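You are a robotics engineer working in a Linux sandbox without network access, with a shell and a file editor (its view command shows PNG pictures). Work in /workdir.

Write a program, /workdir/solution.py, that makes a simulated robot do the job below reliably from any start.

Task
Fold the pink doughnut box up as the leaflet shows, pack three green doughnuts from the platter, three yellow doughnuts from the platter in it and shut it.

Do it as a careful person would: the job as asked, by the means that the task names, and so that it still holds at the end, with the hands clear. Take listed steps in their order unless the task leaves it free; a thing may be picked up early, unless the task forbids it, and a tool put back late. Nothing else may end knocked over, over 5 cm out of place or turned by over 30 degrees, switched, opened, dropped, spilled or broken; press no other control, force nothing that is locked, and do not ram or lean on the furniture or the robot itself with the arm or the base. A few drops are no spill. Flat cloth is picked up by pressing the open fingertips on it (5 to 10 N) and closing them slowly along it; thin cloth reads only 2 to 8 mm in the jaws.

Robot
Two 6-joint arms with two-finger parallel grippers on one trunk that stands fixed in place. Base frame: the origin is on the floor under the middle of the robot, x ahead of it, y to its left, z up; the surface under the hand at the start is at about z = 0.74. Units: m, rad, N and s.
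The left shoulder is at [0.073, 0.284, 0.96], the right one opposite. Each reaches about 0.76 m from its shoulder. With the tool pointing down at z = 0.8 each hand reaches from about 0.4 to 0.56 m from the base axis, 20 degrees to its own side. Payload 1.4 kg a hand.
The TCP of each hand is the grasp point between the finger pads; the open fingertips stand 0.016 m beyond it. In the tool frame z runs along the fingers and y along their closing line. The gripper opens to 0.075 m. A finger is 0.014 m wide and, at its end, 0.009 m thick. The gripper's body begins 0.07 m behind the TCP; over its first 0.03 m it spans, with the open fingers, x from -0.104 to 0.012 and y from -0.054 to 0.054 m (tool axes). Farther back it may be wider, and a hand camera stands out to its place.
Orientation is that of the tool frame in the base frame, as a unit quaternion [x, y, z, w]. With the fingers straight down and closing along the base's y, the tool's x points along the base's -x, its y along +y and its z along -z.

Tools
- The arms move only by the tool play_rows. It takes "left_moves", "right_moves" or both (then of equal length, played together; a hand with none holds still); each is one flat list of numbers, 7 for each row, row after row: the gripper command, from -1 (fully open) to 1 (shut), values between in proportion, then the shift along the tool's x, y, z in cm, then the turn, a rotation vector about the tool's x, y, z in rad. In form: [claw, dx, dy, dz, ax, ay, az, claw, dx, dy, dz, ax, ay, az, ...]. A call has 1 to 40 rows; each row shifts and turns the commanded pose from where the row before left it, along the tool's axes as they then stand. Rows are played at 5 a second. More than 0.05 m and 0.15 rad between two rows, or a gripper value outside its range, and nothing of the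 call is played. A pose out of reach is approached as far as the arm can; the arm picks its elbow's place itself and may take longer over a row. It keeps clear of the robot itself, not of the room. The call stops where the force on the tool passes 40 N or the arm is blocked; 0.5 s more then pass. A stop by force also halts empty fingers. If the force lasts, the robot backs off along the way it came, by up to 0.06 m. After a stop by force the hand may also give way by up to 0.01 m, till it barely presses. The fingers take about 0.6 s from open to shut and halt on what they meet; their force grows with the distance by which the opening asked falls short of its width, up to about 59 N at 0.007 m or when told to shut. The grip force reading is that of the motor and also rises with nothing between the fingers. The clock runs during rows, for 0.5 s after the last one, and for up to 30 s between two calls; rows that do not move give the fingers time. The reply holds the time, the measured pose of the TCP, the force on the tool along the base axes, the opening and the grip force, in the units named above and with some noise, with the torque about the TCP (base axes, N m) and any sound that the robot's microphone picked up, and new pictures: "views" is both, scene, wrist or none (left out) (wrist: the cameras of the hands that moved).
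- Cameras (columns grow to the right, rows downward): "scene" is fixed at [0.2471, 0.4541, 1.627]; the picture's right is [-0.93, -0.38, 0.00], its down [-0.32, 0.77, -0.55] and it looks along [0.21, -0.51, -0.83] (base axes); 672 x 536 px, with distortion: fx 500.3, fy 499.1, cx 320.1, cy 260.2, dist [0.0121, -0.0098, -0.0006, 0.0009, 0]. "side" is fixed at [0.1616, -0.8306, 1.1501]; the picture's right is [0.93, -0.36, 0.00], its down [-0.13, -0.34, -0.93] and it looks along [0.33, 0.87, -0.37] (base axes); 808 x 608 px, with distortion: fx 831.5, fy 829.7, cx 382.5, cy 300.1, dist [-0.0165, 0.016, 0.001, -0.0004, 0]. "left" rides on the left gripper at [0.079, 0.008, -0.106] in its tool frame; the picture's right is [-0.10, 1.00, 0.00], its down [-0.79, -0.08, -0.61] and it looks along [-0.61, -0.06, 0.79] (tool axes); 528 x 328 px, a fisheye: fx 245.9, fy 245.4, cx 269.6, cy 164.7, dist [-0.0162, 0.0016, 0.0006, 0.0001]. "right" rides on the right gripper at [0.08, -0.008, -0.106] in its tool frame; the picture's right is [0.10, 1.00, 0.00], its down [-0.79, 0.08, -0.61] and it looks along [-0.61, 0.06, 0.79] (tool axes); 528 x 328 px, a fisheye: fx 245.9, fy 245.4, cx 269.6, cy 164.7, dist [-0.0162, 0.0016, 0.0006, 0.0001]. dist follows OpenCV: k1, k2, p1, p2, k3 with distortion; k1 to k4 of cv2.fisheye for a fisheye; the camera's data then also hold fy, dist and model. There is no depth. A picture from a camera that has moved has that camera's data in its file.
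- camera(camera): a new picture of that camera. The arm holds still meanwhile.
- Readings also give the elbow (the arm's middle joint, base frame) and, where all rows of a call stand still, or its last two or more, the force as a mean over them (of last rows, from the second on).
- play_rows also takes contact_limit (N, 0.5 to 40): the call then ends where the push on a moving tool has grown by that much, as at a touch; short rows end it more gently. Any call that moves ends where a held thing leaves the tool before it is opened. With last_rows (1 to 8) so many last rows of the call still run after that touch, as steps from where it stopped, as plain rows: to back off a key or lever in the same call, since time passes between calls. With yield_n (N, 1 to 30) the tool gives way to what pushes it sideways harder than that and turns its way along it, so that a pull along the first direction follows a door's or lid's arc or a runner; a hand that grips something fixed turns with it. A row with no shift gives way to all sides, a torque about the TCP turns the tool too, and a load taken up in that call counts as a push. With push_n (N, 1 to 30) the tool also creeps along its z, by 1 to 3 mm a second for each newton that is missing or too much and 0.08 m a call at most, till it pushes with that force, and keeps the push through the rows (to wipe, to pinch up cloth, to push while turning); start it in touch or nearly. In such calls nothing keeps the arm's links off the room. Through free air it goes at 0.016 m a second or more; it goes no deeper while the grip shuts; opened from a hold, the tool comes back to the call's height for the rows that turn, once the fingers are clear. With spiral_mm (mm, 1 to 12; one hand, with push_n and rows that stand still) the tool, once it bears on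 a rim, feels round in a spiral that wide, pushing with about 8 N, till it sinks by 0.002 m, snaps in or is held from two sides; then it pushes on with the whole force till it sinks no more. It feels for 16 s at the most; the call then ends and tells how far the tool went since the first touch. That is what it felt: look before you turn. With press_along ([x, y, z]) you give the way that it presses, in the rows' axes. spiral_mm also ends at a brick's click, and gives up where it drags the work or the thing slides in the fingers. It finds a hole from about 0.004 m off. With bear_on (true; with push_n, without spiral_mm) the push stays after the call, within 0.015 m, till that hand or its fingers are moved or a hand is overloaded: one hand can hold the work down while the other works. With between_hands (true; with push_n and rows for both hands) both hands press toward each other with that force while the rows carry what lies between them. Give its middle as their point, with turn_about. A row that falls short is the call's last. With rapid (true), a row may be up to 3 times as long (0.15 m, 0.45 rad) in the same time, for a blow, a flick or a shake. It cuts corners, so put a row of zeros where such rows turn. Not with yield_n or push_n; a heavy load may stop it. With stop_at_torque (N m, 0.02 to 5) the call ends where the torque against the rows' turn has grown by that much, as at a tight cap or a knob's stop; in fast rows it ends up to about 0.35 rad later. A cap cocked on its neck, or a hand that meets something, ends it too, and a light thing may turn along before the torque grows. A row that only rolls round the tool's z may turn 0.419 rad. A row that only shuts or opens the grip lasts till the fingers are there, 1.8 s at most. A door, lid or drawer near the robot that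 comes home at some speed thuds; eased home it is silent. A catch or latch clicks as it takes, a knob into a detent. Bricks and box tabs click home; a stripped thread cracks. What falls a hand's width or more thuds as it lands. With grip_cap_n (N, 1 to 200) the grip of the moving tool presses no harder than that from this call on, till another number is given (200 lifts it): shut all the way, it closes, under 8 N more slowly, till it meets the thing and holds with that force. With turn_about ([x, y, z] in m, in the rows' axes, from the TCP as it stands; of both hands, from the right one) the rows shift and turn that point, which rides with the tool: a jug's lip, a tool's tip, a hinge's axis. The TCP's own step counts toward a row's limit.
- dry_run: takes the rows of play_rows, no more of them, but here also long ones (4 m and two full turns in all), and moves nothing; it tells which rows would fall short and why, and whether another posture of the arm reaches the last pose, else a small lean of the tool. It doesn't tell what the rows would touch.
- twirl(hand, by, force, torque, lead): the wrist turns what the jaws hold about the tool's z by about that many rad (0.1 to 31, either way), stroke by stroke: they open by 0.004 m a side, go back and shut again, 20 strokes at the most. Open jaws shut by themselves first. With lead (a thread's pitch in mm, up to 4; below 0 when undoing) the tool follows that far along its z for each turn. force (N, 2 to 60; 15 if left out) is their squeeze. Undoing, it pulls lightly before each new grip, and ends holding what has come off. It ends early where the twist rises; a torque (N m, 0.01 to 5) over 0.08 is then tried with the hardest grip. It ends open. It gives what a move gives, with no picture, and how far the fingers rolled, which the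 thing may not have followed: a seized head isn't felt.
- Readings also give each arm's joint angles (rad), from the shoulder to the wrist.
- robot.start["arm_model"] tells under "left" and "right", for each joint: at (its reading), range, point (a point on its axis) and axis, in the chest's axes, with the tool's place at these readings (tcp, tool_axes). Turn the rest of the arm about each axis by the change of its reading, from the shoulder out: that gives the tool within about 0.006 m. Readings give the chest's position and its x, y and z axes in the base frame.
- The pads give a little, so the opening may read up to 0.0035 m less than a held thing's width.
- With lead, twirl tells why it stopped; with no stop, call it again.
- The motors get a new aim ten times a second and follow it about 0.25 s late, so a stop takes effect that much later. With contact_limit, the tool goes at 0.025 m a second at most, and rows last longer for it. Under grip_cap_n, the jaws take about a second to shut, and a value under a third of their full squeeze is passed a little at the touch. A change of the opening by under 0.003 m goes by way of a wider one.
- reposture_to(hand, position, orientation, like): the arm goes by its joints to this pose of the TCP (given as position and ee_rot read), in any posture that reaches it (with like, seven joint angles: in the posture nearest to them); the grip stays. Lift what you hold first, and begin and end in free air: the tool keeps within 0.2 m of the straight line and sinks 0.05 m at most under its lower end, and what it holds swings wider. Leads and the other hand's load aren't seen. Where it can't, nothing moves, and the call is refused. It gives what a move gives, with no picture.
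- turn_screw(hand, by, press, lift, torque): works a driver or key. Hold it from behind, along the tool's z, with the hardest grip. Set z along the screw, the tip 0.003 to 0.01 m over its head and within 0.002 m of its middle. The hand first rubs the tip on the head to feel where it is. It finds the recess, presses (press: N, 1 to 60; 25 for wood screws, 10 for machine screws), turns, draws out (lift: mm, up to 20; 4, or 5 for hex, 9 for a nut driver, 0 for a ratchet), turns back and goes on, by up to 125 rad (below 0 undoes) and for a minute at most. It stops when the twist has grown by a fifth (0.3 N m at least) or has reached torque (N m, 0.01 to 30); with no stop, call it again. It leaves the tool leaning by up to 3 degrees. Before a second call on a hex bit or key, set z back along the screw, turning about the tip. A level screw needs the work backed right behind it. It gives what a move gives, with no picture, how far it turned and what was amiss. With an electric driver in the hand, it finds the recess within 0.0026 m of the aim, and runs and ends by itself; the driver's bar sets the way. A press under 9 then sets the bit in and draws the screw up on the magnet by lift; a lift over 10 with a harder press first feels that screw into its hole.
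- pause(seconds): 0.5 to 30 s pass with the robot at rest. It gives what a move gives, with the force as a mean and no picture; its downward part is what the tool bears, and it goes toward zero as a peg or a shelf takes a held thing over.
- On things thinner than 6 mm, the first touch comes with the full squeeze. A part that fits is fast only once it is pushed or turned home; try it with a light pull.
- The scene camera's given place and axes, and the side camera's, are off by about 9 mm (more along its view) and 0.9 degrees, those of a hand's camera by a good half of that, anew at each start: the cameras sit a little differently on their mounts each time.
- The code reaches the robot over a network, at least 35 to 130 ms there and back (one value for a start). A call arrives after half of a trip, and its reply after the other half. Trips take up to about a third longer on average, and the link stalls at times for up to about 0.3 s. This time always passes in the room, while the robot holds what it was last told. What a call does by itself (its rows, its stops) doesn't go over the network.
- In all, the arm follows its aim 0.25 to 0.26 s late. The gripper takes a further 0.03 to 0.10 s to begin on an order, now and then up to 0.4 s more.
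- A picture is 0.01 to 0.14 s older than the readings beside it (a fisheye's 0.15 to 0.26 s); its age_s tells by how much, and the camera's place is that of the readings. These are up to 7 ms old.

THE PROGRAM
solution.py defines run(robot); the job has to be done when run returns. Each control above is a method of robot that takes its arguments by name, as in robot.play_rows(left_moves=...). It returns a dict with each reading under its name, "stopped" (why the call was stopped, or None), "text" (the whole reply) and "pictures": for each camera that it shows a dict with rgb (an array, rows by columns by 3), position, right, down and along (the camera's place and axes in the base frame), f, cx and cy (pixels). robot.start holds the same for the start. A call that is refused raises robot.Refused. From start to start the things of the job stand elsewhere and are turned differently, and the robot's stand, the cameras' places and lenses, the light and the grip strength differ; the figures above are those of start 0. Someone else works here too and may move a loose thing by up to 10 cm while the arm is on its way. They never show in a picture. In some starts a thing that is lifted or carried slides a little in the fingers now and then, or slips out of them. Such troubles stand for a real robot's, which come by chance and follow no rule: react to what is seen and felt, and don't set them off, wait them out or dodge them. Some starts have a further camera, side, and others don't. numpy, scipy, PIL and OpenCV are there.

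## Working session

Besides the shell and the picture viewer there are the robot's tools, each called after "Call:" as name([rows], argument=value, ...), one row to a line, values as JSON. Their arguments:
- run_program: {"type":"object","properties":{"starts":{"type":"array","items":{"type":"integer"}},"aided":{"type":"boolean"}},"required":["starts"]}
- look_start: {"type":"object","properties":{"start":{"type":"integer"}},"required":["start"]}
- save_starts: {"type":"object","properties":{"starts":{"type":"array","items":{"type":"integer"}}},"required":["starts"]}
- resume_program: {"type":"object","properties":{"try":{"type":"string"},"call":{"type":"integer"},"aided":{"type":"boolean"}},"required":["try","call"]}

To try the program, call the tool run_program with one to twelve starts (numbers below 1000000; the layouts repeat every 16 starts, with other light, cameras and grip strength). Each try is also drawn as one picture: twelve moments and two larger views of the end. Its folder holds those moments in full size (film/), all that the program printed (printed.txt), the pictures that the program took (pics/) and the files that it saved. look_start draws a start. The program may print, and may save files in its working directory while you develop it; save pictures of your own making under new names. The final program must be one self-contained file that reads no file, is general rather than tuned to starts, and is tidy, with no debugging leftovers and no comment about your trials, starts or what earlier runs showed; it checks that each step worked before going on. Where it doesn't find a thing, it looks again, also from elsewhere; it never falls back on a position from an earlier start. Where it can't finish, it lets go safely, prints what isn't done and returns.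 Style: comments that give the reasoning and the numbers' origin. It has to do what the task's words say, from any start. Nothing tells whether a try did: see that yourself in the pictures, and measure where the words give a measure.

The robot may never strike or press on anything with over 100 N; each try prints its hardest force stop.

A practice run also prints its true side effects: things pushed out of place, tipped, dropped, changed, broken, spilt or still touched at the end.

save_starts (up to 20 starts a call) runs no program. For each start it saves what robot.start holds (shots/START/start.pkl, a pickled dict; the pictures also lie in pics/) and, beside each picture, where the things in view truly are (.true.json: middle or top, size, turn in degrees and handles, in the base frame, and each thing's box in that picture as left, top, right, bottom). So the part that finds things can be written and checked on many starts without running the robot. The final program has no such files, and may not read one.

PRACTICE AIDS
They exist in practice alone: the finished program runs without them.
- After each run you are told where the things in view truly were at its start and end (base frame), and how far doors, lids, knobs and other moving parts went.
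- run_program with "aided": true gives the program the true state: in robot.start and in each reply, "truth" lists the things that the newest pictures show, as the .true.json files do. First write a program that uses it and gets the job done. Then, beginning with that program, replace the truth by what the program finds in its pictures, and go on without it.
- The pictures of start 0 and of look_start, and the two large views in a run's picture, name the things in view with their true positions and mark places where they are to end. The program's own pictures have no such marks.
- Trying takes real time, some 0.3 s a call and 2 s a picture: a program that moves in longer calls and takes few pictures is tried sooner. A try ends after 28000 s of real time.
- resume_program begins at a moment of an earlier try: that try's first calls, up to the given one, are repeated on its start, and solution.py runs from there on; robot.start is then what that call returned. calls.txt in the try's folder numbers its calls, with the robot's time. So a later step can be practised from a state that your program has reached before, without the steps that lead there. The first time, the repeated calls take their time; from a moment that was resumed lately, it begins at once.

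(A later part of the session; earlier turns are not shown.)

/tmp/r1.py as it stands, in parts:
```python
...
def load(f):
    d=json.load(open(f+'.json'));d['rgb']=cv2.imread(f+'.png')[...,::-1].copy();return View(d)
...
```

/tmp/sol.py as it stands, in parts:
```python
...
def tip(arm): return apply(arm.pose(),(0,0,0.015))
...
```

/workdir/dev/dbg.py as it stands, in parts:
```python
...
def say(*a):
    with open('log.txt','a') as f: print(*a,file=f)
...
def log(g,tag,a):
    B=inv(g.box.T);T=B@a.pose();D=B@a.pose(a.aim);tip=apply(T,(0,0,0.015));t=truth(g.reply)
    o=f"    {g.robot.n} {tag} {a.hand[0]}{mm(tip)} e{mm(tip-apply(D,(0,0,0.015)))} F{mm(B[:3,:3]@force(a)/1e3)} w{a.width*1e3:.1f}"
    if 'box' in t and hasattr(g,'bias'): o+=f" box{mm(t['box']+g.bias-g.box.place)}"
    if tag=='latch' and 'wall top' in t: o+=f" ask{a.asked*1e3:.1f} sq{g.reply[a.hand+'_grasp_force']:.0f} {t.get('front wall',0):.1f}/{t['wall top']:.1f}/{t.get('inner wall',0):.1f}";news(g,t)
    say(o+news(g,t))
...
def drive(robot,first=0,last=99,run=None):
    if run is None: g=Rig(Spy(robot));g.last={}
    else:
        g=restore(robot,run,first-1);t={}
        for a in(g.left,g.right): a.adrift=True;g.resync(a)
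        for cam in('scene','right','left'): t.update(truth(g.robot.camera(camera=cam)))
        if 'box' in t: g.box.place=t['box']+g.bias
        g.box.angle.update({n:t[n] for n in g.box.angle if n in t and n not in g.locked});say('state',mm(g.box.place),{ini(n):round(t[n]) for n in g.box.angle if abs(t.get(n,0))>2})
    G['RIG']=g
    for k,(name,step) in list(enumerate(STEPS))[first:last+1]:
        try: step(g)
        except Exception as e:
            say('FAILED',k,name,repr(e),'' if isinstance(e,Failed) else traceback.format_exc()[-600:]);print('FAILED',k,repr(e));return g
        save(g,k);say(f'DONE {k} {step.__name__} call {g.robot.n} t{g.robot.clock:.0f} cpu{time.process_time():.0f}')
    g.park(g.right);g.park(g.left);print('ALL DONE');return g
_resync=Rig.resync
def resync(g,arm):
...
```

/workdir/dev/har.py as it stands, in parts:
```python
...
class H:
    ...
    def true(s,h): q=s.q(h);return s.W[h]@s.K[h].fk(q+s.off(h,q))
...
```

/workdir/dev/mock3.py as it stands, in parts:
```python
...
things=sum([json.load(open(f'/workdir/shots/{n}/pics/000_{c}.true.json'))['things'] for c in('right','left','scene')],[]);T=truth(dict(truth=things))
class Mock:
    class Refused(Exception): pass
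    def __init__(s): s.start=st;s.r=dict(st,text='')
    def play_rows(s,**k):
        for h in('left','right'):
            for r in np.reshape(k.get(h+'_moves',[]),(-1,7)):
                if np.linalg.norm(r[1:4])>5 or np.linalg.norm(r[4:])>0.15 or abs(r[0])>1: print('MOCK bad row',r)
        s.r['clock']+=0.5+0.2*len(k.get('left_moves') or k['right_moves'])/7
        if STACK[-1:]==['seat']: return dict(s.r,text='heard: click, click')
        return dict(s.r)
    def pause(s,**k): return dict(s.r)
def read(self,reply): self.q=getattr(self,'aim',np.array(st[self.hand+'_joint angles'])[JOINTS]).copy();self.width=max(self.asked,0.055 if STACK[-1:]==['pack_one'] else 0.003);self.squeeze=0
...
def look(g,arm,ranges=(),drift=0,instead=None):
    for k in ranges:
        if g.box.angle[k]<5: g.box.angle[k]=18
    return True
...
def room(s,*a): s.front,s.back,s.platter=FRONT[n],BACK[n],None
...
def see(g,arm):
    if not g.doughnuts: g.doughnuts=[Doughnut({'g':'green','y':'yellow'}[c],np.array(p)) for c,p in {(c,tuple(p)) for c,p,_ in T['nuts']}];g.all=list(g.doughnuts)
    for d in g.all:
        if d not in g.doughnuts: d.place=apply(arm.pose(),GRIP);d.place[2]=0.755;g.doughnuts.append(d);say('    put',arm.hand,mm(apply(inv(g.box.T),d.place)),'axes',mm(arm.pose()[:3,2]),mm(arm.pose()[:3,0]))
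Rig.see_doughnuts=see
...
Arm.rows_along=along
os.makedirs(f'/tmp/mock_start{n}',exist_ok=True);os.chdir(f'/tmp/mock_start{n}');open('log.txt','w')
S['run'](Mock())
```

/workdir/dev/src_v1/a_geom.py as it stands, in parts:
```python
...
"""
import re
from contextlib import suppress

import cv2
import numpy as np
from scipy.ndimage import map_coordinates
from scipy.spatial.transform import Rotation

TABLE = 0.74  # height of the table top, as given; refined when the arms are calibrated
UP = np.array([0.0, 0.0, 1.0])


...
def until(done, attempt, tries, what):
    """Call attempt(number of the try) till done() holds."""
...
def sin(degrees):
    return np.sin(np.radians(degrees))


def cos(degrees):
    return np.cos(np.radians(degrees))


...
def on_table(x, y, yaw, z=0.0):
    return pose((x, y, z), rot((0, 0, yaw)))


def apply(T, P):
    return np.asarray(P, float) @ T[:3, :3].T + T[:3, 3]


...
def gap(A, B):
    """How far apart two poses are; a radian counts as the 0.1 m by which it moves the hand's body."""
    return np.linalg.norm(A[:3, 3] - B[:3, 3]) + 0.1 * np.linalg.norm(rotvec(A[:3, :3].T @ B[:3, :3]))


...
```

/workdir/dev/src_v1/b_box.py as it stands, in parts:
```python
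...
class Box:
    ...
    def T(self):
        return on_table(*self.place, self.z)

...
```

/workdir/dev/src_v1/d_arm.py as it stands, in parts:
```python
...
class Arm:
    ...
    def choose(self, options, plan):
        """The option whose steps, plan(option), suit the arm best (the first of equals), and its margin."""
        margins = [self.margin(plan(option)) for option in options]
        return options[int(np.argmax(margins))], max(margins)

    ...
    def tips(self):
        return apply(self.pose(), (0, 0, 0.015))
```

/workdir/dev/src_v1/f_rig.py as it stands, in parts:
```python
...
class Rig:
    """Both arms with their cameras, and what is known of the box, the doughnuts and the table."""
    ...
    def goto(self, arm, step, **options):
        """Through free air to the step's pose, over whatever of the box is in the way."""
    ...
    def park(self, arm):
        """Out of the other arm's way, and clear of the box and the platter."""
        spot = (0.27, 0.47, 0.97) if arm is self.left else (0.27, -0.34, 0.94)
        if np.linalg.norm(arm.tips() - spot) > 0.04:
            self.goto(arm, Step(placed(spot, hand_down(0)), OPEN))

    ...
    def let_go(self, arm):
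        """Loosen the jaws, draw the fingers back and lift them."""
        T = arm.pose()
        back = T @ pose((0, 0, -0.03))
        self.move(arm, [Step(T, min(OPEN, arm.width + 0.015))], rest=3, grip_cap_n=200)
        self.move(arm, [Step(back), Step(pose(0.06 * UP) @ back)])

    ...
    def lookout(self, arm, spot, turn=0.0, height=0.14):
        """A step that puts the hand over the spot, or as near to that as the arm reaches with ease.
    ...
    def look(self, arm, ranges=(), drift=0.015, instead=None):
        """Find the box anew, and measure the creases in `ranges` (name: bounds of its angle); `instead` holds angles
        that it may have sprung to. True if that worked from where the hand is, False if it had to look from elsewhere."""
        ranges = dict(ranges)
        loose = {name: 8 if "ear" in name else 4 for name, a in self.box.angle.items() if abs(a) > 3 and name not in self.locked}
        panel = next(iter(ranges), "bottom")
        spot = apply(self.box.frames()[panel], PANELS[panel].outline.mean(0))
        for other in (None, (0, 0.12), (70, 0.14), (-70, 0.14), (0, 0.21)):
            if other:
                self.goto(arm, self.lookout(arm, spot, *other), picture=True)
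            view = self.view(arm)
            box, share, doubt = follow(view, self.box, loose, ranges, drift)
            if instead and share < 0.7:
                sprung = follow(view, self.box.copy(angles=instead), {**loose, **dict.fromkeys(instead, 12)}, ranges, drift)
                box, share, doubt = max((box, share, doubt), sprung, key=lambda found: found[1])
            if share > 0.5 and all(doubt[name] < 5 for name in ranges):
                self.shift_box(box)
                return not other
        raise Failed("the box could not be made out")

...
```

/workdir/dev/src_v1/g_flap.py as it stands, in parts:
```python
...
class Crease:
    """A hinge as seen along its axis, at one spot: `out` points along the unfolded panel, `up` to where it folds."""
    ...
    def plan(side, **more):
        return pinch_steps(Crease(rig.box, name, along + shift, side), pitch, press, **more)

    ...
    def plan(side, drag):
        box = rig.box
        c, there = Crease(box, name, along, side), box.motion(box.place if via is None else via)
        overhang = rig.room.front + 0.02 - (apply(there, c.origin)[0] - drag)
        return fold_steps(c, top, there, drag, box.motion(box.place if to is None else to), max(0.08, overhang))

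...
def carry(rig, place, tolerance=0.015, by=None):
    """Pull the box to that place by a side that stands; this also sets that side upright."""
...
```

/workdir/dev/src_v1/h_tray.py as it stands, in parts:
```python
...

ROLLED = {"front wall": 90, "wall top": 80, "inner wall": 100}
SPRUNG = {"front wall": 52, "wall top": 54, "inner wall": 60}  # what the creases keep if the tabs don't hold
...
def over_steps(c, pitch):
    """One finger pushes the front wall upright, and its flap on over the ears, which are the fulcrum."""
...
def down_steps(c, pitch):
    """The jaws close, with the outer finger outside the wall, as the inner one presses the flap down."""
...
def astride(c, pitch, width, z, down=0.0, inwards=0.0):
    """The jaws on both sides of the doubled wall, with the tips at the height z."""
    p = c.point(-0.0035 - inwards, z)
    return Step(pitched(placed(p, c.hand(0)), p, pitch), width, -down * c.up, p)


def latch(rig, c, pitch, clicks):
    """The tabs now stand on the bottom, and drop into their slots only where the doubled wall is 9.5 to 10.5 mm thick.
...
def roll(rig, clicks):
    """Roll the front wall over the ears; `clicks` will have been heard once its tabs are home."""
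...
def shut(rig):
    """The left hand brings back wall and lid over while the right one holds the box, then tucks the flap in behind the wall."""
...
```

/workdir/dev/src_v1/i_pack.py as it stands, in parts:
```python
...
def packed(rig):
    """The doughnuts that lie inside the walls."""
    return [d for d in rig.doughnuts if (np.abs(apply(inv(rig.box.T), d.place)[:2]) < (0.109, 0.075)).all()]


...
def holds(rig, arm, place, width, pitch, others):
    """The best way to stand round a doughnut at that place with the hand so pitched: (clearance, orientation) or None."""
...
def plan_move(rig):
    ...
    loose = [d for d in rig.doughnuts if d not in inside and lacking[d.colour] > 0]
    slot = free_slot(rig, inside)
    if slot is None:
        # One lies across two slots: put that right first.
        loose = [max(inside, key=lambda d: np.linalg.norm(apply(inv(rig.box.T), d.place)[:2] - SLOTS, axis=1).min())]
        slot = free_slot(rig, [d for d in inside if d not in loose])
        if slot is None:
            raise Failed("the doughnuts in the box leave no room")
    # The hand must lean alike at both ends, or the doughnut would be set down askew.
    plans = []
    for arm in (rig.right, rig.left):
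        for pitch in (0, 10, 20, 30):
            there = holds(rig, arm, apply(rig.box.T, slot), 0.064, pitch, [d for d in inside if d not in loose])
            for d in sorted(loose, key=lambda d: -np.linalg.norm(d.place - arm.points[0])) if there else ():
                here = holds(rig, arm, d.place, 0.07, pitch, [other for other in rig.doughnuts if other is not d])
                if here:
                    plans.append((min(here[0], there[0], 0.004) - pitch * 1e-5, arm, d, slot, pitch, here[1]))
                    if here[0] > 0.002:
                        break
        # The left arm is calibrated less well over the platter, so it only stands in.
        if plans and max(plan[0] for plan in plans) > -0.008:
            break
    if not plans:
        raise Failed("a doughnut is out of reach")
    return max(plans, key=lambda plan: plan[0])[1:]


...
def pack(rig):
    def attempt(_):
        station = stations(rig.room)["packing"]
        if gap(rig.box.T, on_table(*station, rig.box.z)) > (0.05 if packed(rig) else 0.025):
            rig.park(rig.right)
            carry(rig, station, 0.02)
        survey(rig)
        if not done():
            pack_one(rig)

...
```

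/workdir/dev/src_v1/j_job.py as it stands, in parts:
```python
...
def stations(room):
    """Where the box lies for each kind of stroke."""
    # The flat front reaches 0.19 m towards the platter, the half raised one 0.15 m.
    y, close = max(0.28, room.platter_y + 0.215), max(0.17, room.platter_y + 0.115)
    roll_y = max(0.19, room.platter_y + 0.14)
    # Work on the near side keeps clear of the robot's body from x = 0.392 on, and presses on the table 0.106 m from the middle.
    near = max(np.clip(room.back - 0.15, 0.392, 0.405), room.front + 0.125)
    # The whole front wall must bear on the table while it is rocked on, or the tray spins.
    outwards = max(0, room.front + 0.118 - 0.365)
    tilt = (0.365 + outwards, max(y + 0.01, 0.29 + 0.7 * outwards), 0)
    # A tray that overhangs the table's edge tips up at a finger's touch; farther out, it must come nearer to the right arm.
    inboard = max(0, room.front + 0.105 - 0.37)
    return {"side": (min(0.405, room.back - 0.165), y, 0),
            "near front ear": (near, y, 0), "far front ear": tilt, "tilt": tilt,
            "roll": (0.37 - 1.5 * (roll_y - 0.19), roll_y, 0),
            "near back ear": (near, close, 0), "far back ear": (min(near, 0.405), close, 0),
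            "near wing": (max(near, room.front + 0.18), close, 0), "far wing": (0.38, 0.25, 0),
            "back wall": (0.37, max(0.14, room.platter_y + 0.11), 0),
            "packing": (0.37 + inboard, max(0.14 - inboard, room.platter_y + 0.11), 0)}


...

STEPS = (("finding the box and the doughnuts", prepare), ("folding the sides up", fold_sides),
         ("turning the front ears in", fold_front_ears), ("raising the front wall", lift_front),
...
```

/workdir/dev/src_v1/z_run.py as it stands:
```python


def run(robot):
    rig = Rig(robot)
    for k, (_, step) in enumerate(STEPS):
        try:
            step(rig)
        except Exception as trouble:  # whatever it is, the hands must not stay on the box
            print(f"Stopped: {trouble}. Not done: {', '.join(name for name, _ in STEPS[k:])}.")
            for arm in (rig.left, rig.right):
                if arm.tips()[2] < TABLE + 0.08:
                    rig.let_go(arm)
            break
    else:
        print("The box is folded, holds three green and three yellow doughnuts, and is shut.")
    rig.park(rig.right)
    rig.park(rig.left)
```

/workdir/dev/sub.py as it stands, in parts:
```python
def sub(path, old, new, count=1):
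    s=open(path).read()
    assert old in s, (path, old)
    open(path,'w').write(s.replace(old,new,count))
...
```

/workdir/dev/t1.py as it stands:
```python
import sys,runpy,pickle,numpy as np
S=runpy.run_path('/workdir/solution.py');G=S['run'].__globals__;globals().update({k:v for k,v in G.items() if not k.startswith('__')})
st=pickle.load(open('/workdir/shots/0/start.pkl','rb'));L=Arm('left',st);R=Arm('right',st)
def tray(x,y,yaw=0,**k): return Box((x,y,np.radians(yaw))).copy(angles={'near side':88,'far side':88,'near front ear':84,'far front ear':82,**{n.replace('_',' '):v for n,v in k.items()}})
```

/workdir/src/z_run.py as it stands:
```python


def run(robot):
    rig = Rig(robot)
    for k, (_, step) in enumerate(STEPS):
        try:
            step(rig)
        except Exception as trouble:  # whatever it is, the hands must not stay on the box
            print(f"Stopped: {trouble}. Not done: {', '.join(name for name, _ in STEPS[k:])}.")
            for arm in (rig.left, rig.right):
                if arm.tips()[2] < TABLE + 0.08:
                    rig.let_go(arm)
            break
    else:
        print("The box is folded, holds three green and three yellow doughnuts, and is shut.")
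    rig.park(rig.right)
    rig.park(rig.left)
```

```bash
cd /workdir; cat > dev/layouts.py <<'E'
import json,numpy as np
FRONT=[.312,.192,.2,.16,.244,.19,.18,.2,.244,.192,.244,.148,.2,.194,.256,.3];BACK=[.692,.564,.584,.555,.624,.56,.564,.556,.612,.568,.64,.512,.572,.556,.616,.66]
names=set()
for n in range(16):
    th=sum([json.load(open(f'/workdir/shots/{n}/pics/000_{c}.true.json'))['things'] for c in('right','left','scene')],[])
    names|={t['name'] for t in th}
    b=[t for t in th if t['name']=='pink doughnut box'][0];nuts=np.array(list({tuple(t['centre']) for t in th if t['name'] in('green doughnut','yellow doughnut')}))
    m=nuts.mean(0);v=np.linalg.svd(nuts-m)[2][0];a=np.arctan2(v[1],v[0]);py=m[1]+0.122*abs(np.sin(a))+0.082*abs(np.cos(a))
    w=[t['centre'][:2] for t in th if t['name']=='washing basket']
    print(f"{n:2} front {FRONT[n]:.3f} back-front {BACK[n]-FRONT[n]:.3f} box {b['centre'][0]-FRONT[n]:.3f} {b['centre'][1]:.3f} yaw {b['yaw']:4.0f} platter {m[0]-FRONT[n]:.3f} {m[1]:.3f} yaw {(np.degrees(a)+90)%180-90:4.0f} py {py:.3f} n{len(nuts)} basket",w[:1], 'dy %.3f %.3f'%(b['centre'][1]-w[0][1],m[1]-w[0][1]) if w else '')
print(sorted(n for n in names if 'box' not in n))
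E
python3 dev/layouts.py; ls shots | wc -l
```

```text
 0 front 0.312 back-front 0.380 box 0.186 0.026 yaw   -1 platter 0.178 -0.311 yaw  -16 py -0.198 n6 basket [] 
 1 front 0.192 back-front 0.372 box 0.189 0.263 yaw   -7 platter 0.237 -0.038 yaw    3 py 0.049 n6 basket [[0.37, -0.415]] dy 0.678 0.377
 2 front 0.200 back-front 0.384 box 0.203 0.178 yaw  -12 platter 0.163 -0.164 yaw   29 py -0.033 n6 basket [] 
 3 front 0.160 back-front 0.395 box 0.195 0.124 yaw   -8 platter 0.263 -0.207 yaw   89 py -0.083 n6 basket [] 
 4 front 0.244 back-front 0.380 box 0.208 0.090 yaw   17 platter 0.239 -0.256 yaw  -25 py -0.129 n6 basket [] 
 5 front 0.190 back-front 0.370 box 0.204 0.250 yaw  -16 platter 0.165 -0.123 yaw   58 py 0.024 n6 basket [] 
 6 front 0.180 back-front 0.384 box 0.231 0.333 yaw    7 platter 0.205 -0.091 yaw    4 py -0.000 n6 basket [[0.37, -0.465]] dy 0.798 0.374
 7 front 0.200 back-front 0.356 box 0.195 0.204 yaw    2 platter 0.194 -0.110 yaw  -13 py -0.002 n6 basket [] 
 8 front 0.244 back-front 0.368 box 0.212 0.349 yaw    4 platter 0.135 -0.056 yaw  -75 py 0.083 n6 basket [[0.42, -0.415]] dy 0.764 0.359
 9 front 0.192 back-front 0.376 box 0.207 0.183 yaw    3 platter 0.160 -0.217 yaw  -16 py -0.105 n6 basket [[0.37, -0.515]] dy 0.698 0.298
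10 front 0.244 back-front 0.396 box 0.196 0.125 yaw    3 platter 0.214 -0.235 yaw  -16 py -0.123 n6 basket [[0.42, -0.565]] dy 0.690 0.330
11 front 0.148 back-front 0.364 box 0.186 0.189 yaw    0 platter 0.201 -0.103 yaw   -0 py -0.021 n6 basket [] 
12 front 0.200 back-front 0.372 box 0.199 0.234 yaw   -7 platter 0.273 -0.123 yaw  -80 py 0.011 n6 basket [] 
13 front 0.194 back-front 0.362 box 0.204 0.180 yaw   34 platter 0.160 -0.137 yaw    4 py -0.047 n6 basket [] 
14 front 0.256 back-front 0.360 box 0.193 0.243 yaw   -5 platter 0.197 -0.093 yaw  -12 py 0.012 n6 basket [] 
15 front 0.300 back-front 0.360 box 0.199 0.125 yaw   -4 platter 0.167 -0.230 yaw   73 py -0.089 n6 basket [] 
['green doughnut', 'platter', 'purple t-shirt', 'washing basket', 'yellow doughnut']
16
```

```bash
cd /workdir; python3 - <<'E'
import glob,pickle,numpy as np,re
np.set_printoptions(precision=3,suppress=True,linewidth=200)
tot=0
for r in sorted(glob.glob('runs/0[89]*')):
    fs=sorted(glob.glob(r+'/nuts*.pkl'))
    if len(fs)<3: continue
    tot+=1;first=None;rep=set()
    for f in fs:
        t=pickle.load(open(f,'rb'))['truth']
        if first is None or (int(f[-7:-4])<40 and len(t)>len(first)): first=t;continue
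        ymax=max(p[1] for c,p,k in first)
        for c,p,k in t:
            d=min([np.linalg.norm(p-q) for c2,q,_ in first if c2==c]+[9])
            if 0.012<d and p[1]<ymax+0.06 and (c,tuple(p.round(2))) not in rep: rep.add((c,tuple(p.round(2))));print(r[5:],f[-7:-4],c,p,round(d,3),k)
print(tot)
E
grep -l "left the tool" runs/09*/log.txt | wc -l; grep -h -B1 "pack_one [lr]\[" runs/09*/log.txt | grep TXT | cut -c1-110; grep Again runs/09*/log.txt | cut -c1-150
```

```text
082_start97 195 y [0.354 0.01  0.755] 0.013 0
085_start120 197 g [0.325 0.025 0.755] 0.015 0
085_start120 245 g [ 0.423 -0.093  0.755] 0.047 0
085_start127 248 y [ 0.464 -0.165  0.755] 0.063 0
086_start135 268 y [ 0.336 -0.117  0.755] 0.03 0
086_start142 266 y [ 0.417 -0.088  0.755] 0.055 0
086_start152 244 g [0.328 0.025 0.755] 0.016 0
086_start152 297 g [0.327 0.029 0.755] 0.02 0
087_start191 271 y [ 0.499 -0.211  0.755] 0.053 0
090_start164 192 g [ 0.415 -0.184  0.755] 0.014 0
090_start168 204 g [0.325 0.024 0.755] 0.014 0
090_start168 224 g [0.326 0.023 0.755] 0.014 0
090_start168 244 g [0.446 0.077 0.028] 0.738 90
090_start168 244 g [0.449 0.003 0.764] 0.059 19
090_start172 208 y [ 0.505 -0.171  0.755] 0.03 0
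090_start173 239 y [ 0.353 -0.145  0.755] 0.047 0
090_start208 266 y [ 0.536 -0.319  0.755] 0.055 0
091_start200 214 g [0.325 0.024 0.755] 0.014 0
093_start184 257 g [0.325 0.022 0.755] 0.012 0
093_start200 252 g [0.325 0.022 0.755] 0.012 0
094_start263 237 y [ 0.485 -0.128  0.767] 0.047 42
094_start263 252 y [ 0.48  -0.116  0.755] 0.053 0
094_start264 239 g [0.327 0.028 0.755] 0.019 0
094_start271 264 g [ 0.485 -0.152  0.755] 0.034 0
71
43
  TXT 223 stopped in row 4 (right hand): the held thing left the tool; the 
  TXT 273 right hand out of reach, approached as far as the arm can: row 1 (row 1: the arm would meet the robo
  TXT 245 stopped in row 6 (right hand): the held thing left the tool; the 
runs/090_start167/log.txt:  202 pack_one  Again at[374,154,0]
runs/090_start172/log.txt:  206 pack_one  Again at[372,145,10]
runs/090_start208/log.txt:  276 pack_one  Again at[411,105,-15]
runs/091_start181/log.txt:  41 fold ns>16 Again at[388,248,-266]
runs/091_start181/log.txt:  43 fold ns>16 Again at[388,248,-266]
runs/091_start181/log.txt:  44 fold ns>16 Again at[388,248,-266]
runs/091_start181/log.txt:  45 fold ns>16 Again at[388,248,-266]
runs/091_start181/log.txt:  46 fold ns>16 Again at[388,248,-266]
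runs/091_start181/log.txt:  47 fold ns>16 Again at[388,248,-266]
runs/091_start181/log.txt:  48 fold ns>16 Again at[388,248,-266]
runs/091_start181/log.txt:  49 fold ns>16 Again at[388,248,-266]
runs/091_start181/log.txt:  50 fold ns>16 Again at[388,248,-266]
runs/091_start181/log.txt:  51 fold ns>16 Again at[388,248,-266]
runs/091_start181/log.txt:  52 fold ns>16 Again at[388,248,-266]
runs/091_start181/log.txt:  53 fold ns>16 Again at[388,248,-266]
runs/091_start181/log.txt:  54 fold ns>16 Again at[388,248,-266]
runs/091_start181/log.txt:  55 fold ns>16 Again at[388,248,-266]
runs/091_start181/log.txt:  56 fold ns>16 Again at[388,248,-266]
runs/091_start181/log.txt:  57 fold ns>16 Again at[388,248,-266]
runs/091_start181/log.txt:  58 fold ns>16 Again at[388,248,-266]
runs/091_start181/log.txt:  59 fold ns>16 Again at[388,248,-266]
runs/091_start181/log.txt:  60 fold ns>16 Again at[388,248,-266]
runs/091_start181/log.txt:  61 fold ns>16 Again at[388,248,-266]
runs/091_start240/log.txt:  123 twist fbe>-20 Again at[404,168,-2]
runs/094_start263/log.txt:  294 pack_one  Again at[380,162,17]
```

```bash
cd /workdir; python3 - <<'E'
import sys;sys.path.insert(0,'dev')
from sub import *
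sub('src/f_rig.py','''            if share > 0.5 and all(doubt[name] < 5 for name in ranges):
''','''            # Close up, a few edges may fit in a wrong place too: a big jump needs a good fit, or a view from farther off.
            sure = share > (0.5 if other or gap(box.T, self.box.T) < 0.025 else 0.75)
            if sure and all(doubt[name] < 5 for name in ranges):
''')
sub('src/j_job.py','''    # A tray that overhangs the table's edge tips up at a finger's touch; farther out, it must come nearer to the right arm.
    inboard = max(0, room.front + 0.105 - 0.37)
''','''    # For packing, the box comes as near to the right arm as it can without overhanging the table's edge, where it would tip.
    packing = (max(0.34, room.front + 0.105), max(0.08, room.platter_y + 0.11), 0)
''')
sub('src/j_job.py','''            "back wall": (0.37, max(0.14, room.platter_y + 0.11), 0),
            "packing": (0.37 + inboard, max(0.14 - inboard, room.platter_y + 0.11), 0)}''','''            "back wall": (0.37, max(0.14, room.platter_y + 0.11), 0), "packing": packing}''')
sub('src/i_pack.py','''(0.05 if packed(rig) else 0.025):
            rig.park(rig.right)
            carry(rig, station, 0.02)''','''(0.05 if packed(rig) else 0.015):
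            rig.park(rig.right)
            carry(rig, station)''')
sub('src/i_pack.py','''    # The hand must lean alike at both ends, or the doughnut would be set down askew.
    plans = []
    for arm in (rig.right, rig.left):
        for pitch in (0, 10, 20, 30):
            there = holds(rig, arm, apply(rig.box.T, slot), 0.064, pitch, [d for d in inside if d not in loose])
            for d in sorted(loose, key=lambda d: -np.linalg.norm(d.place - arm.points[0])) if there else ():
                here = holds(rig, arm, d.place, 0.07, pitch, [other for other in rig.doughnuts if other is not d])
                if here:
                    plans.append((min(here[0], there[0], 0.004) - pitch * 1e-5, arm, d, slot, pitch, here[1]))
                    if here[0] > 0.002:
                        break
        # The left arm is calibrated less well over the platter, so it only stands in.
        if plans and max(plan[0] for plan in plans) > -0.008:
            break
''','''    # The colours go in as they are listed, and of each the doughnut that is hardest for the right arm to reach goes first.
    due = next((colour for colour, count in lacking.items() if count > 0), None)
    loose.sort(key=lambda d: (d.colour != due, -np.linalg.norm(d.place - rig.right.points[0])))
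    plans = []
    for arm in (rig.right, rig.left):
        # The hand must lean alike at both ends, or the doughnut would be set down askew.
        for pitch in (0, 10, 20, 30):
            there = holds(rig, arm, apply(rig.box.T, slot), 0.064, pitch, [d for d in inside if d not in loose])
            for d in loose if there else ():
                here = holds(rig, arm, d.place, 0.07, pitch, [other for other in rig.doughnuts if other is not d])
                if here:
                    worth = min(here[0], there[0], 0.004) - pitch * 1e-5 - 0.007 * (d.colour != due)
                    plans.append((worth, arm, d, slot, pitch, here[1]))
                    if here[0] > 0.002:
                        break
        # The left arm is calibrated less well over the platter, so it only stands in.
        if plans and max(plan[0] for plan in plans) > -0.012:
            break
''')
E
grep -n "clicks" src/*.py dev/*.py | grep -v src_v1
```

```text
src/f_rig.py:13:        self.doughnuts, self.failed_grips, self.clicks = [], [], 0
src/f_rig.py:22:        self.clicks += sum(line.count("click") for line in reply["text"].splitlines() if line.startswith("heard"))
src/h_tray.py:177:def latch(rig, c, pitch, clicks):
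src/h_tray.py:186:        if rig.clicks < clicks:
src/h_tray.py:193:def roll(rig, clicks):
src/h_tray.py:194:    """Roll the front wall over the ears; `clicks` will have been heard once its tabs are home."""
src/h_tray.py:214:        latch(rig, Crease(rig.box, "front wall", 0, side), pitch, clicks)
src/j_job.py:97:        roll(rig, clicks)
src/j_job.py:98:        if rig.clicks < clicks and rig.box.angle["front wall"] > 80:
src/j_job.py:102:    clicks = rig.clicks + 2
src/j_job.py:103:    until(lambda: rig.clicks >= clicks, attempt, 5, "the front wall's tabs have not clicked home")
dev/final_v1.py:772:        self.doughnuts, self.failed_grips, self.clicks = [], [], 0
dev/final_v1.py:781:        self.clicks += sum(line.count("click") for line in reply["text"].splitlines() if line.startswith("heard"))
dev/final_v1.py:1417:def latch(rig, c, pitch, clicks):
dev/final_v1.py:1426:        if rig.clicks < clicks:
dev/final_v1.py:1433:def roll(rig, clicks):
dev/final_v1.py:1434:    """Roll the front wall over the ears; `clicks` will have been heard once its tabs are home."""
dev/final_v1.py:1454:        latch(rig, Crease(rig.box, "front wall", 0, side), pitch, clicks)
dev/final_v1.py:1831:        roll(rig, clicks)
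dev/final_v1.py:1832:        if rig.clicks < clicks and rig.box.angle["front wall"] > 80:
dev/final_v1.py:1836:    clicks = rig.clicks + 2
dev/final_v1.py:1837:    until(lambda: rig.clicks >= clicks, attempt, 5, "the front wall's tabs have not clicked home")
```

```bash
cd /workdir; python3 - <<'E'
import sys;sys.path.insert(0,'dev')
from sub import *
sub('src/h_tray.py','def latch(rig, c, pitch, clicks):','def latch(rig, c, pitch):')
sub('src/h_tray.py','        if rig.clicks < clicks:','        if rig.clicks < TABS:')
sub('src/h_tray.py','''def roll(rig, clicks):
    """Roll the front wall over the ears; `clicks` will have been heard once its tabs are home."""''','''def roll(rig):
    """Roll the front wall over the ears, and get its tabs into their slots."""''')
sub('src/h_tray.py','pitch, clicks)','pitch)')
sub('src/h_tray.py','''ROLLED = {"front wall": 90,''','''TABS = 2  # on the inner wall; each clicks as it goes home
ROLLED = {"front wall": 90,''')
sub('src/j_job.py','''        roll(rig, clicks)
        if rig.clicks < clicks and''','''        roll(rig)
        if rig.clicks < TABS and''')
sub('src/j_job.py','''    clicks = rig.clicks + 2
    until(lambda: rig.clicks >= clicks,''','''    until(lambda: rig.clicks >= TABS,''')
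sub('src/j_job.py','''STEPS = (("finding''','''def hands_off(rig):
    for arm in (rig.left, rig.right):
        if arm.tips()[2] < TABLE + 0.08:
            rig.let_go(arm)
    rig.park(rig.right)
    rig.park(rig.left)


def carry_out(rig, step):
    """Each step goes on from the state it finds, so one that fails gets a second go after a fresh look from above."""
    try:
        step(rig)
    except Failed:
        if step is prepare:
            raise
        hands_off(rig)
        rig.goto(rig.left, rig.lookout(rig.left, rig.box.T[:3, 3], 0, 0.21), picture=True)
        rig.look(rig.left)
        step(rig)


STEPS = (("finding''')
open('src/z_run.py','w').write('''

def run(robot):
    rig = Rig(robot)
    for k, (_, step) in enumerate(STEPS):
        try:
            carry_out(rig, step)
        except Exception as trouble:  # whatever it is, the hands must not stay on the box
            print(f"Stopped: {trouble}. Not done: {', '.join(name for name, _ in STEPS[k:])}.")
            break
    else:
        print("The box is folded, holds three green and three yellow doughnuts, and is shut.")
    hands_off(rig)
''')
sub('dev/dbg.py','''        try: step(g)
''','''        try: carry_out(g,step)
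''')
sub('dev/dbg.py','''_resync=Rig.resync''','''_off=hands_off
def hands_off(g): say('  SECOND GO',traceback.format_exc().strip().split('\\n')[-1]);_off(g)
_resync=Rig.resync''')
s=open('dev/mock3.py').read()
s=s.replace("class Mock:","""import re
if len(sys.argv)>2:
    rng=np.random.default_rng(int(sys.argv[2]));fr=rng.uniform(0.14,0.32);FRONT[n]=fr;BACK[n]=fr+rng.uniform(0.352,0.395)
    while True:
        bx,by=fr+rng.uniform(0.185,0.23),rng.uniform(0.0,0.37);px,py,pa=fr+rng.uniform(0.13,0.28),by-rng.uniform(0.29,0.43),rng.uniform(0,np.pi)
        if np.hypot(bx,by)<0.59 and np.hypot(px,py)<0.59 and py+0.122*abs(np.sin(pa))+0.082*abs(np.cos(pa))<by-0.205 and px-0.122*abs(np.cos(pa))-0.082*abs(np.sin(pa))>fr+0.01: break
    T['box']=np.array([bx,by,np.clip(rng.normal()*0.25,-0.6,0.6)]);P=on_table(px,py,pa,0.755)
    T['nuts']=[('gy'[(i+j)%2],apply(P,(0.078*(i-1),0.078*(j-0.5),0)),0) for i in range(3) for j in range(2)]
    print(sys.argv[2],f'front {fr:.3f} box',T['box'],f'platter {px:.3f} {py:.3f} py {py+0.122*abs(np.sin(pa))+0.082*abs(np.cos(pa)):.3f}',end=' ')
tag=sys.argv[2]+'_' if len(sys.argv)>2 else ''
class Mock:""").replace("f'/tmp/mock_start{n}'","f'/tmp/mock{tag}_start{n}'").replace("say('    put',arm.hand,","say('    put',d.colour,arm.hand,")
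open('dev/mock3.py','w').write(s)
E
./build.sh exp/x.py; export OMP_NUM_THREADS=1 OPENBLAS_NUM_THREADS=1; time (python3 dev/mock3.py 8 & python3 dev/mock3.py 0; wait); grep -h "put\|MISS\|SECOND" /tmp/mock_start8/log.txt /tmp/mock_start0/log.txt
```

```text
ALL DONE
ALL DONE
    MISS ['raise_back'] 8
    put green left [64,34,15] axes [433,250,-866] [-750,-433,-500]
    put green right [-66,34,15] axes [0,500,-866] [0,-866,-500]
    put green right [64,-30,15] axes [129,483,-866] [-224,-837,-500]
    put yellow right [-66,-30,15] axes [0,174,-985] [0,-985,-174]
    put yellow left [0,34,15] axes [0,0,-1000] [-1000,0,0]
    put yellow right [0,-30,15] axes [242,242,-940] [-664,-664,-342]
    put green right [64,34,15] axes [433,250,-866] [-750,-433,-500]
    put green right [-66,34,15] axes [0,0,-1000] [-866,500,0]
    put green right [64,-30,15] axes [242,242,-940] [-664,-664,-342]
    put yellow right [-66,-30,15] axes [0,0,-1000] [-707,-707,0]
    put yellow right [0,34,15] axes [342,0,-940] [-940,0,-342]
    put yellow right [0,-30,15] axes [0,0,-1000] [707,-707,0]
real	0m42.852s
user	1m17.451s
sys	0m0.868s
```

```bash
cd /workdir; export OMP_NUM_THREADS=1 OPENBLAS_NUM_THREADS=1; cat > dev/rand.sh <<'E'
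#!/bin/bash
# rand.sh seed : mock run on a random layout
o=$(python3 dev/mock3.py 3 $1 2>&1 | tail -3 | tr '\n' ' '); echo "$o | $(grep -h 'MISS\|SECOND' /tmp/mock$1__start3/log.txt | sed "s/ *MISS //;s/[][']//g" | sort | uniq | tr '\n' ';') left$(grep -c 'put [a-z]* left' /tmp/mock$1__start3/log.txt) $(grep put /tmp/mock$1__start3/log.txt | awk '{printf substr($2,1,1)}')"
E
chmod +x dev/rand.sh; time (seq 1 24 | xargs -P2 -n1 dev/rand.sh)
```

```text
2 front 0.187 box [0.409 0.034 0.193] platter 0.407 -0.358 py -0.222 ALL DONE  |  left0 gggyyy
1 front 0.232 box [0.424 0.351 0.145] platter 0.409 0.002 py 0.135 ALL DONE  | raise_back 24;roll 39;roll 9;roll, latch 32; left4 gggyyy
4 front 0.310 box [ 0.538  0.129 -0.371] platter 0.473 -0.234 py -0.088 FAILED 1 Failed('a stroke is out of reach')  |   SECOND GO <run_path>.Failed: a stroke is out of reach; left0 
3 front 0.155 box [ 0.376  0.215 -0.058] platter 0.300 -0.135 py -0.008 ALL DONE  |  left0 gggyyy
5 front 0.285 box [ 0.48   0.118 -0.497] platter 0.535 -0.243 py -0.119 ALL DONE  |  left0 gggyyy
7 front 0.253 box [0.472 0.083 0.335] platter 0.428 -0.329 py -0.245 FAILED 1 Failed('a stroke is out of reach')  |   SECOND GO <run_path>.Failed: a stroke is out of reach; left0 
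6 front 0.237 box [0.438 0.139 0.338] platter 0.515 -0.240 py -0.093 ALL DONE  |  left0 gggyyy
9 front 0.297 box [0.509 0.288 0.063] platter 0.534 -0.130 py -0.004 ALL DONE  |  left0 gggyyy
8 front 0.199 box [0.398 0.292 0.223] platter 0.459 -0.053 py 0.083 ALL DONE  | raise_back 8; left1 gggyyy
11 front 0.163 box [ 0.375  0.011 -0.014] platter 0.315 -0.409 py -0.303 ALL DONE  |  left0 gggyyy
12 front 0.185 box [0.375 0.095 0.237] platter 0.378 -0.258 py -0.128 ALL DONE  |  left0 gggyyy
10 front 0.312 box [ 0.5    0.302 -0.52 ] platter 0.574 -0.047 py 0.085 FAILED 8 Failed('a doughnut is out of reach')  |   SECOND GO <run_path>.Failed: a doughnut is out of reach;raise_back 8; left2 gy
13 front 0.296 box [0.517 0.097 0.008] platter 0.437 -0.326 py -0.183 ALL DONE  |  left0 gggyyy
14 front 0.290 box [0.507 0.173 0.093] platter 0.505 -0.222 py -0.117 ALL DONE  |  left0 gggyyy
15 front 0.265 box [0.465 0.169 0.182] platter 0.541 -0.230 py -0.100 ALL DONE  |  left0 gggyyy
16 front 0.242 box [0.434 0.256 0.143] platter 0.516 -0.172 py -0.025 ALL DONE  |  left0 gggyyy
17 front 0.292 box [ 0.502  0.136 -0.203] platter 0.454 -0.208 py -0.071 ALL DONE  |  left0 gggyyy
18 front 0.212 box [ 0.422  0.225 -0.048] platter 0.424 -0.119 py 0.002 ALL DONE  |  left0 gggyyy
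19 front 0.216 box [ 0.413  0.022 -0.14 ] platter 0.392 -0.368 py -0.228 ALL DONE  |  left0 gggyyy
21 front 0.281 box [0.485 0.    0.396] platter 0.450 -0.356 py -0.213 FAILED 1 Failed('a stroke is out of reach')  |   SECOND GO <run_path>.Failed: a stroke is out of reach; left0 
20 front 0.190 box [ 0.42   0.257 -0.16 ] platter 0.388 -0.123 py 0.023 ALL DONE  |  left0 gggyyy
22 front 0.206 box [0.395 0.242 0.316] platter 0.405 -0.187 py -0.058 ALL DONE  |  left0 gggyyy
23 front 0.265 box [ 0.453  0.168 -0.129] platter 0.440 -0.176 py -0.045 ALL DONE  |  left0 gggyyy
24 front 0.199 box [0.41  0.187 0.184] platter 0.414 -0.182 py -0.060 ALL DONE  |  left0 gggyyy
real	6m5.314s
user	12m0.365s
sys	0m1.754s
```

```bash
cd /workdir; for s in 4 7 21 10; do grep -v "put" /tmp/mock${s}__start3/log.txt | tail -5 | cut -c1-150; done; cat > /tmp/r7.py <<'E'
exec(open('/workdir/dev/t1.py').read())
for y in (0.2,0.22,0.24,0.26,0.28):
  o=[]
  for x in (0.25,0.28,0.31,0.34,0.37):
    b=tray(x,y,0,front_wall=24)
    def plan(side,pitch):
        c=Crease(b,'front wall',0,side);return sum(over_steps(c,pitch)+down_steps(c,pitch),[])[1::6]+[astride(c,pitch,0.009,0.008,18),astride(c,pitch,0.03,0.12)]
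    opt,m=R.choose([(s,p) for s in (1,-1) for p in (0,10,-10)],lambda o:plan(*o))
    opt2,m2=R.choose([(s,p) for s in (1,-1) for p in (20,-20)],lambda o:plan(*o))
    o.append(f'{x}:{opt}{m:.3f} {opt2}{m2:.3f}')
  print(y,*o,sep=' | ')
E
python3 /tmp/r7.py
```

```text
DONE 0 prepare call 4 t10 cpu1
  SECOND GO <run_path>.Failed: a stroke is out of reach
FAILED 1 folding the sides up Failed('a stroke is out of reach') 
DONE 0 prepare call 4 t9 cpu1
  SECOND GO <run_path>.Failed: a stroke is out of reach
FAILED 1 folding the sides up Failed('a stroke is out of reach') 
DONE 0 prepare call 4 t9 cpu1
  4 slide  at[485,80,396]
  SECOND GO <run_path>.Failed: a stroke is out of reach
FAILED 1 folding the sides up Failed('a stroke is out of reach') 
  203 carry  at[417,195,0]
  207 pack_one  at[417,195,0]
  217 pack_one  at[417,195,0]
  SECOND GO <run_path>.Failed: a doughnut is out of reach
FAILED 8 packing the doughnuts Failed('a doughnut is out of reach') 
0.2 | 0.25:(-1, -10)0.250 (-1, -20)0.250 | 0.28:(-1, -10)0.250 (-1, -20)0.250 | 0.31:(-1, -10)0.250 (-1, -20)0.250 | 0.34:(-1, -10)0.128 (-1, -20)0.250 | 0.37:(-1, -10)-0.020 (-1, -20)0.250
0.22 | 0.25:(-1, -10)0.250 (-1, -20)0.250 | 0.28:(-1, -10)0.222 (-1, -20)0.250 | 0.31:(-1, -10)0.098 (-1, -20)0.250 | 0.34:(-1, -10)-0.023 (-1, -20)0.250 | 0.37:(-1, -10)-0.020 (-1, -20)-0.001
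0.24 | 0.25:(-1, -10)0.166 (-1, -20)0.250 | 0.28:(-1, -10)-0.001 (-1, -20)0.250 | 0.31:(-1, -10)-0.024 (-1, -20)0.218 | 0.34:(-1, -10)-0.020 (-1, -20)-0.003 | 0.37:(-1, -10)-0.035 (-1, -20)-0.017
0.26 | 0.25:(-1, -10)-0.004 (-1, -20)0.195 | 0.28:(-1, -10)-0.011 (-1, -20)0.041 | 0.31:(-1, -10)-0.021 (-1, -20)-0.009 | 0.34:(-1, -10)-0.035 (-1, -20)-0.017 | 0.37:(-1, -10)-0.044 (-1, -20)-0.030
0.28 | 0.25:(-1, -10)-0.018 (-1, -20)-0.017 | 0.28:(-1, -10)-0.027 (-1, -20)-0.016 | 0.31:(-1, -10)-0.034 (-1, -20)-0.026 | 0.34:(-1, -10)-0.045 (-1, -20)-0.034 | 0.37:(-1, -10)-0.059 (-1, -20)-0.044
```

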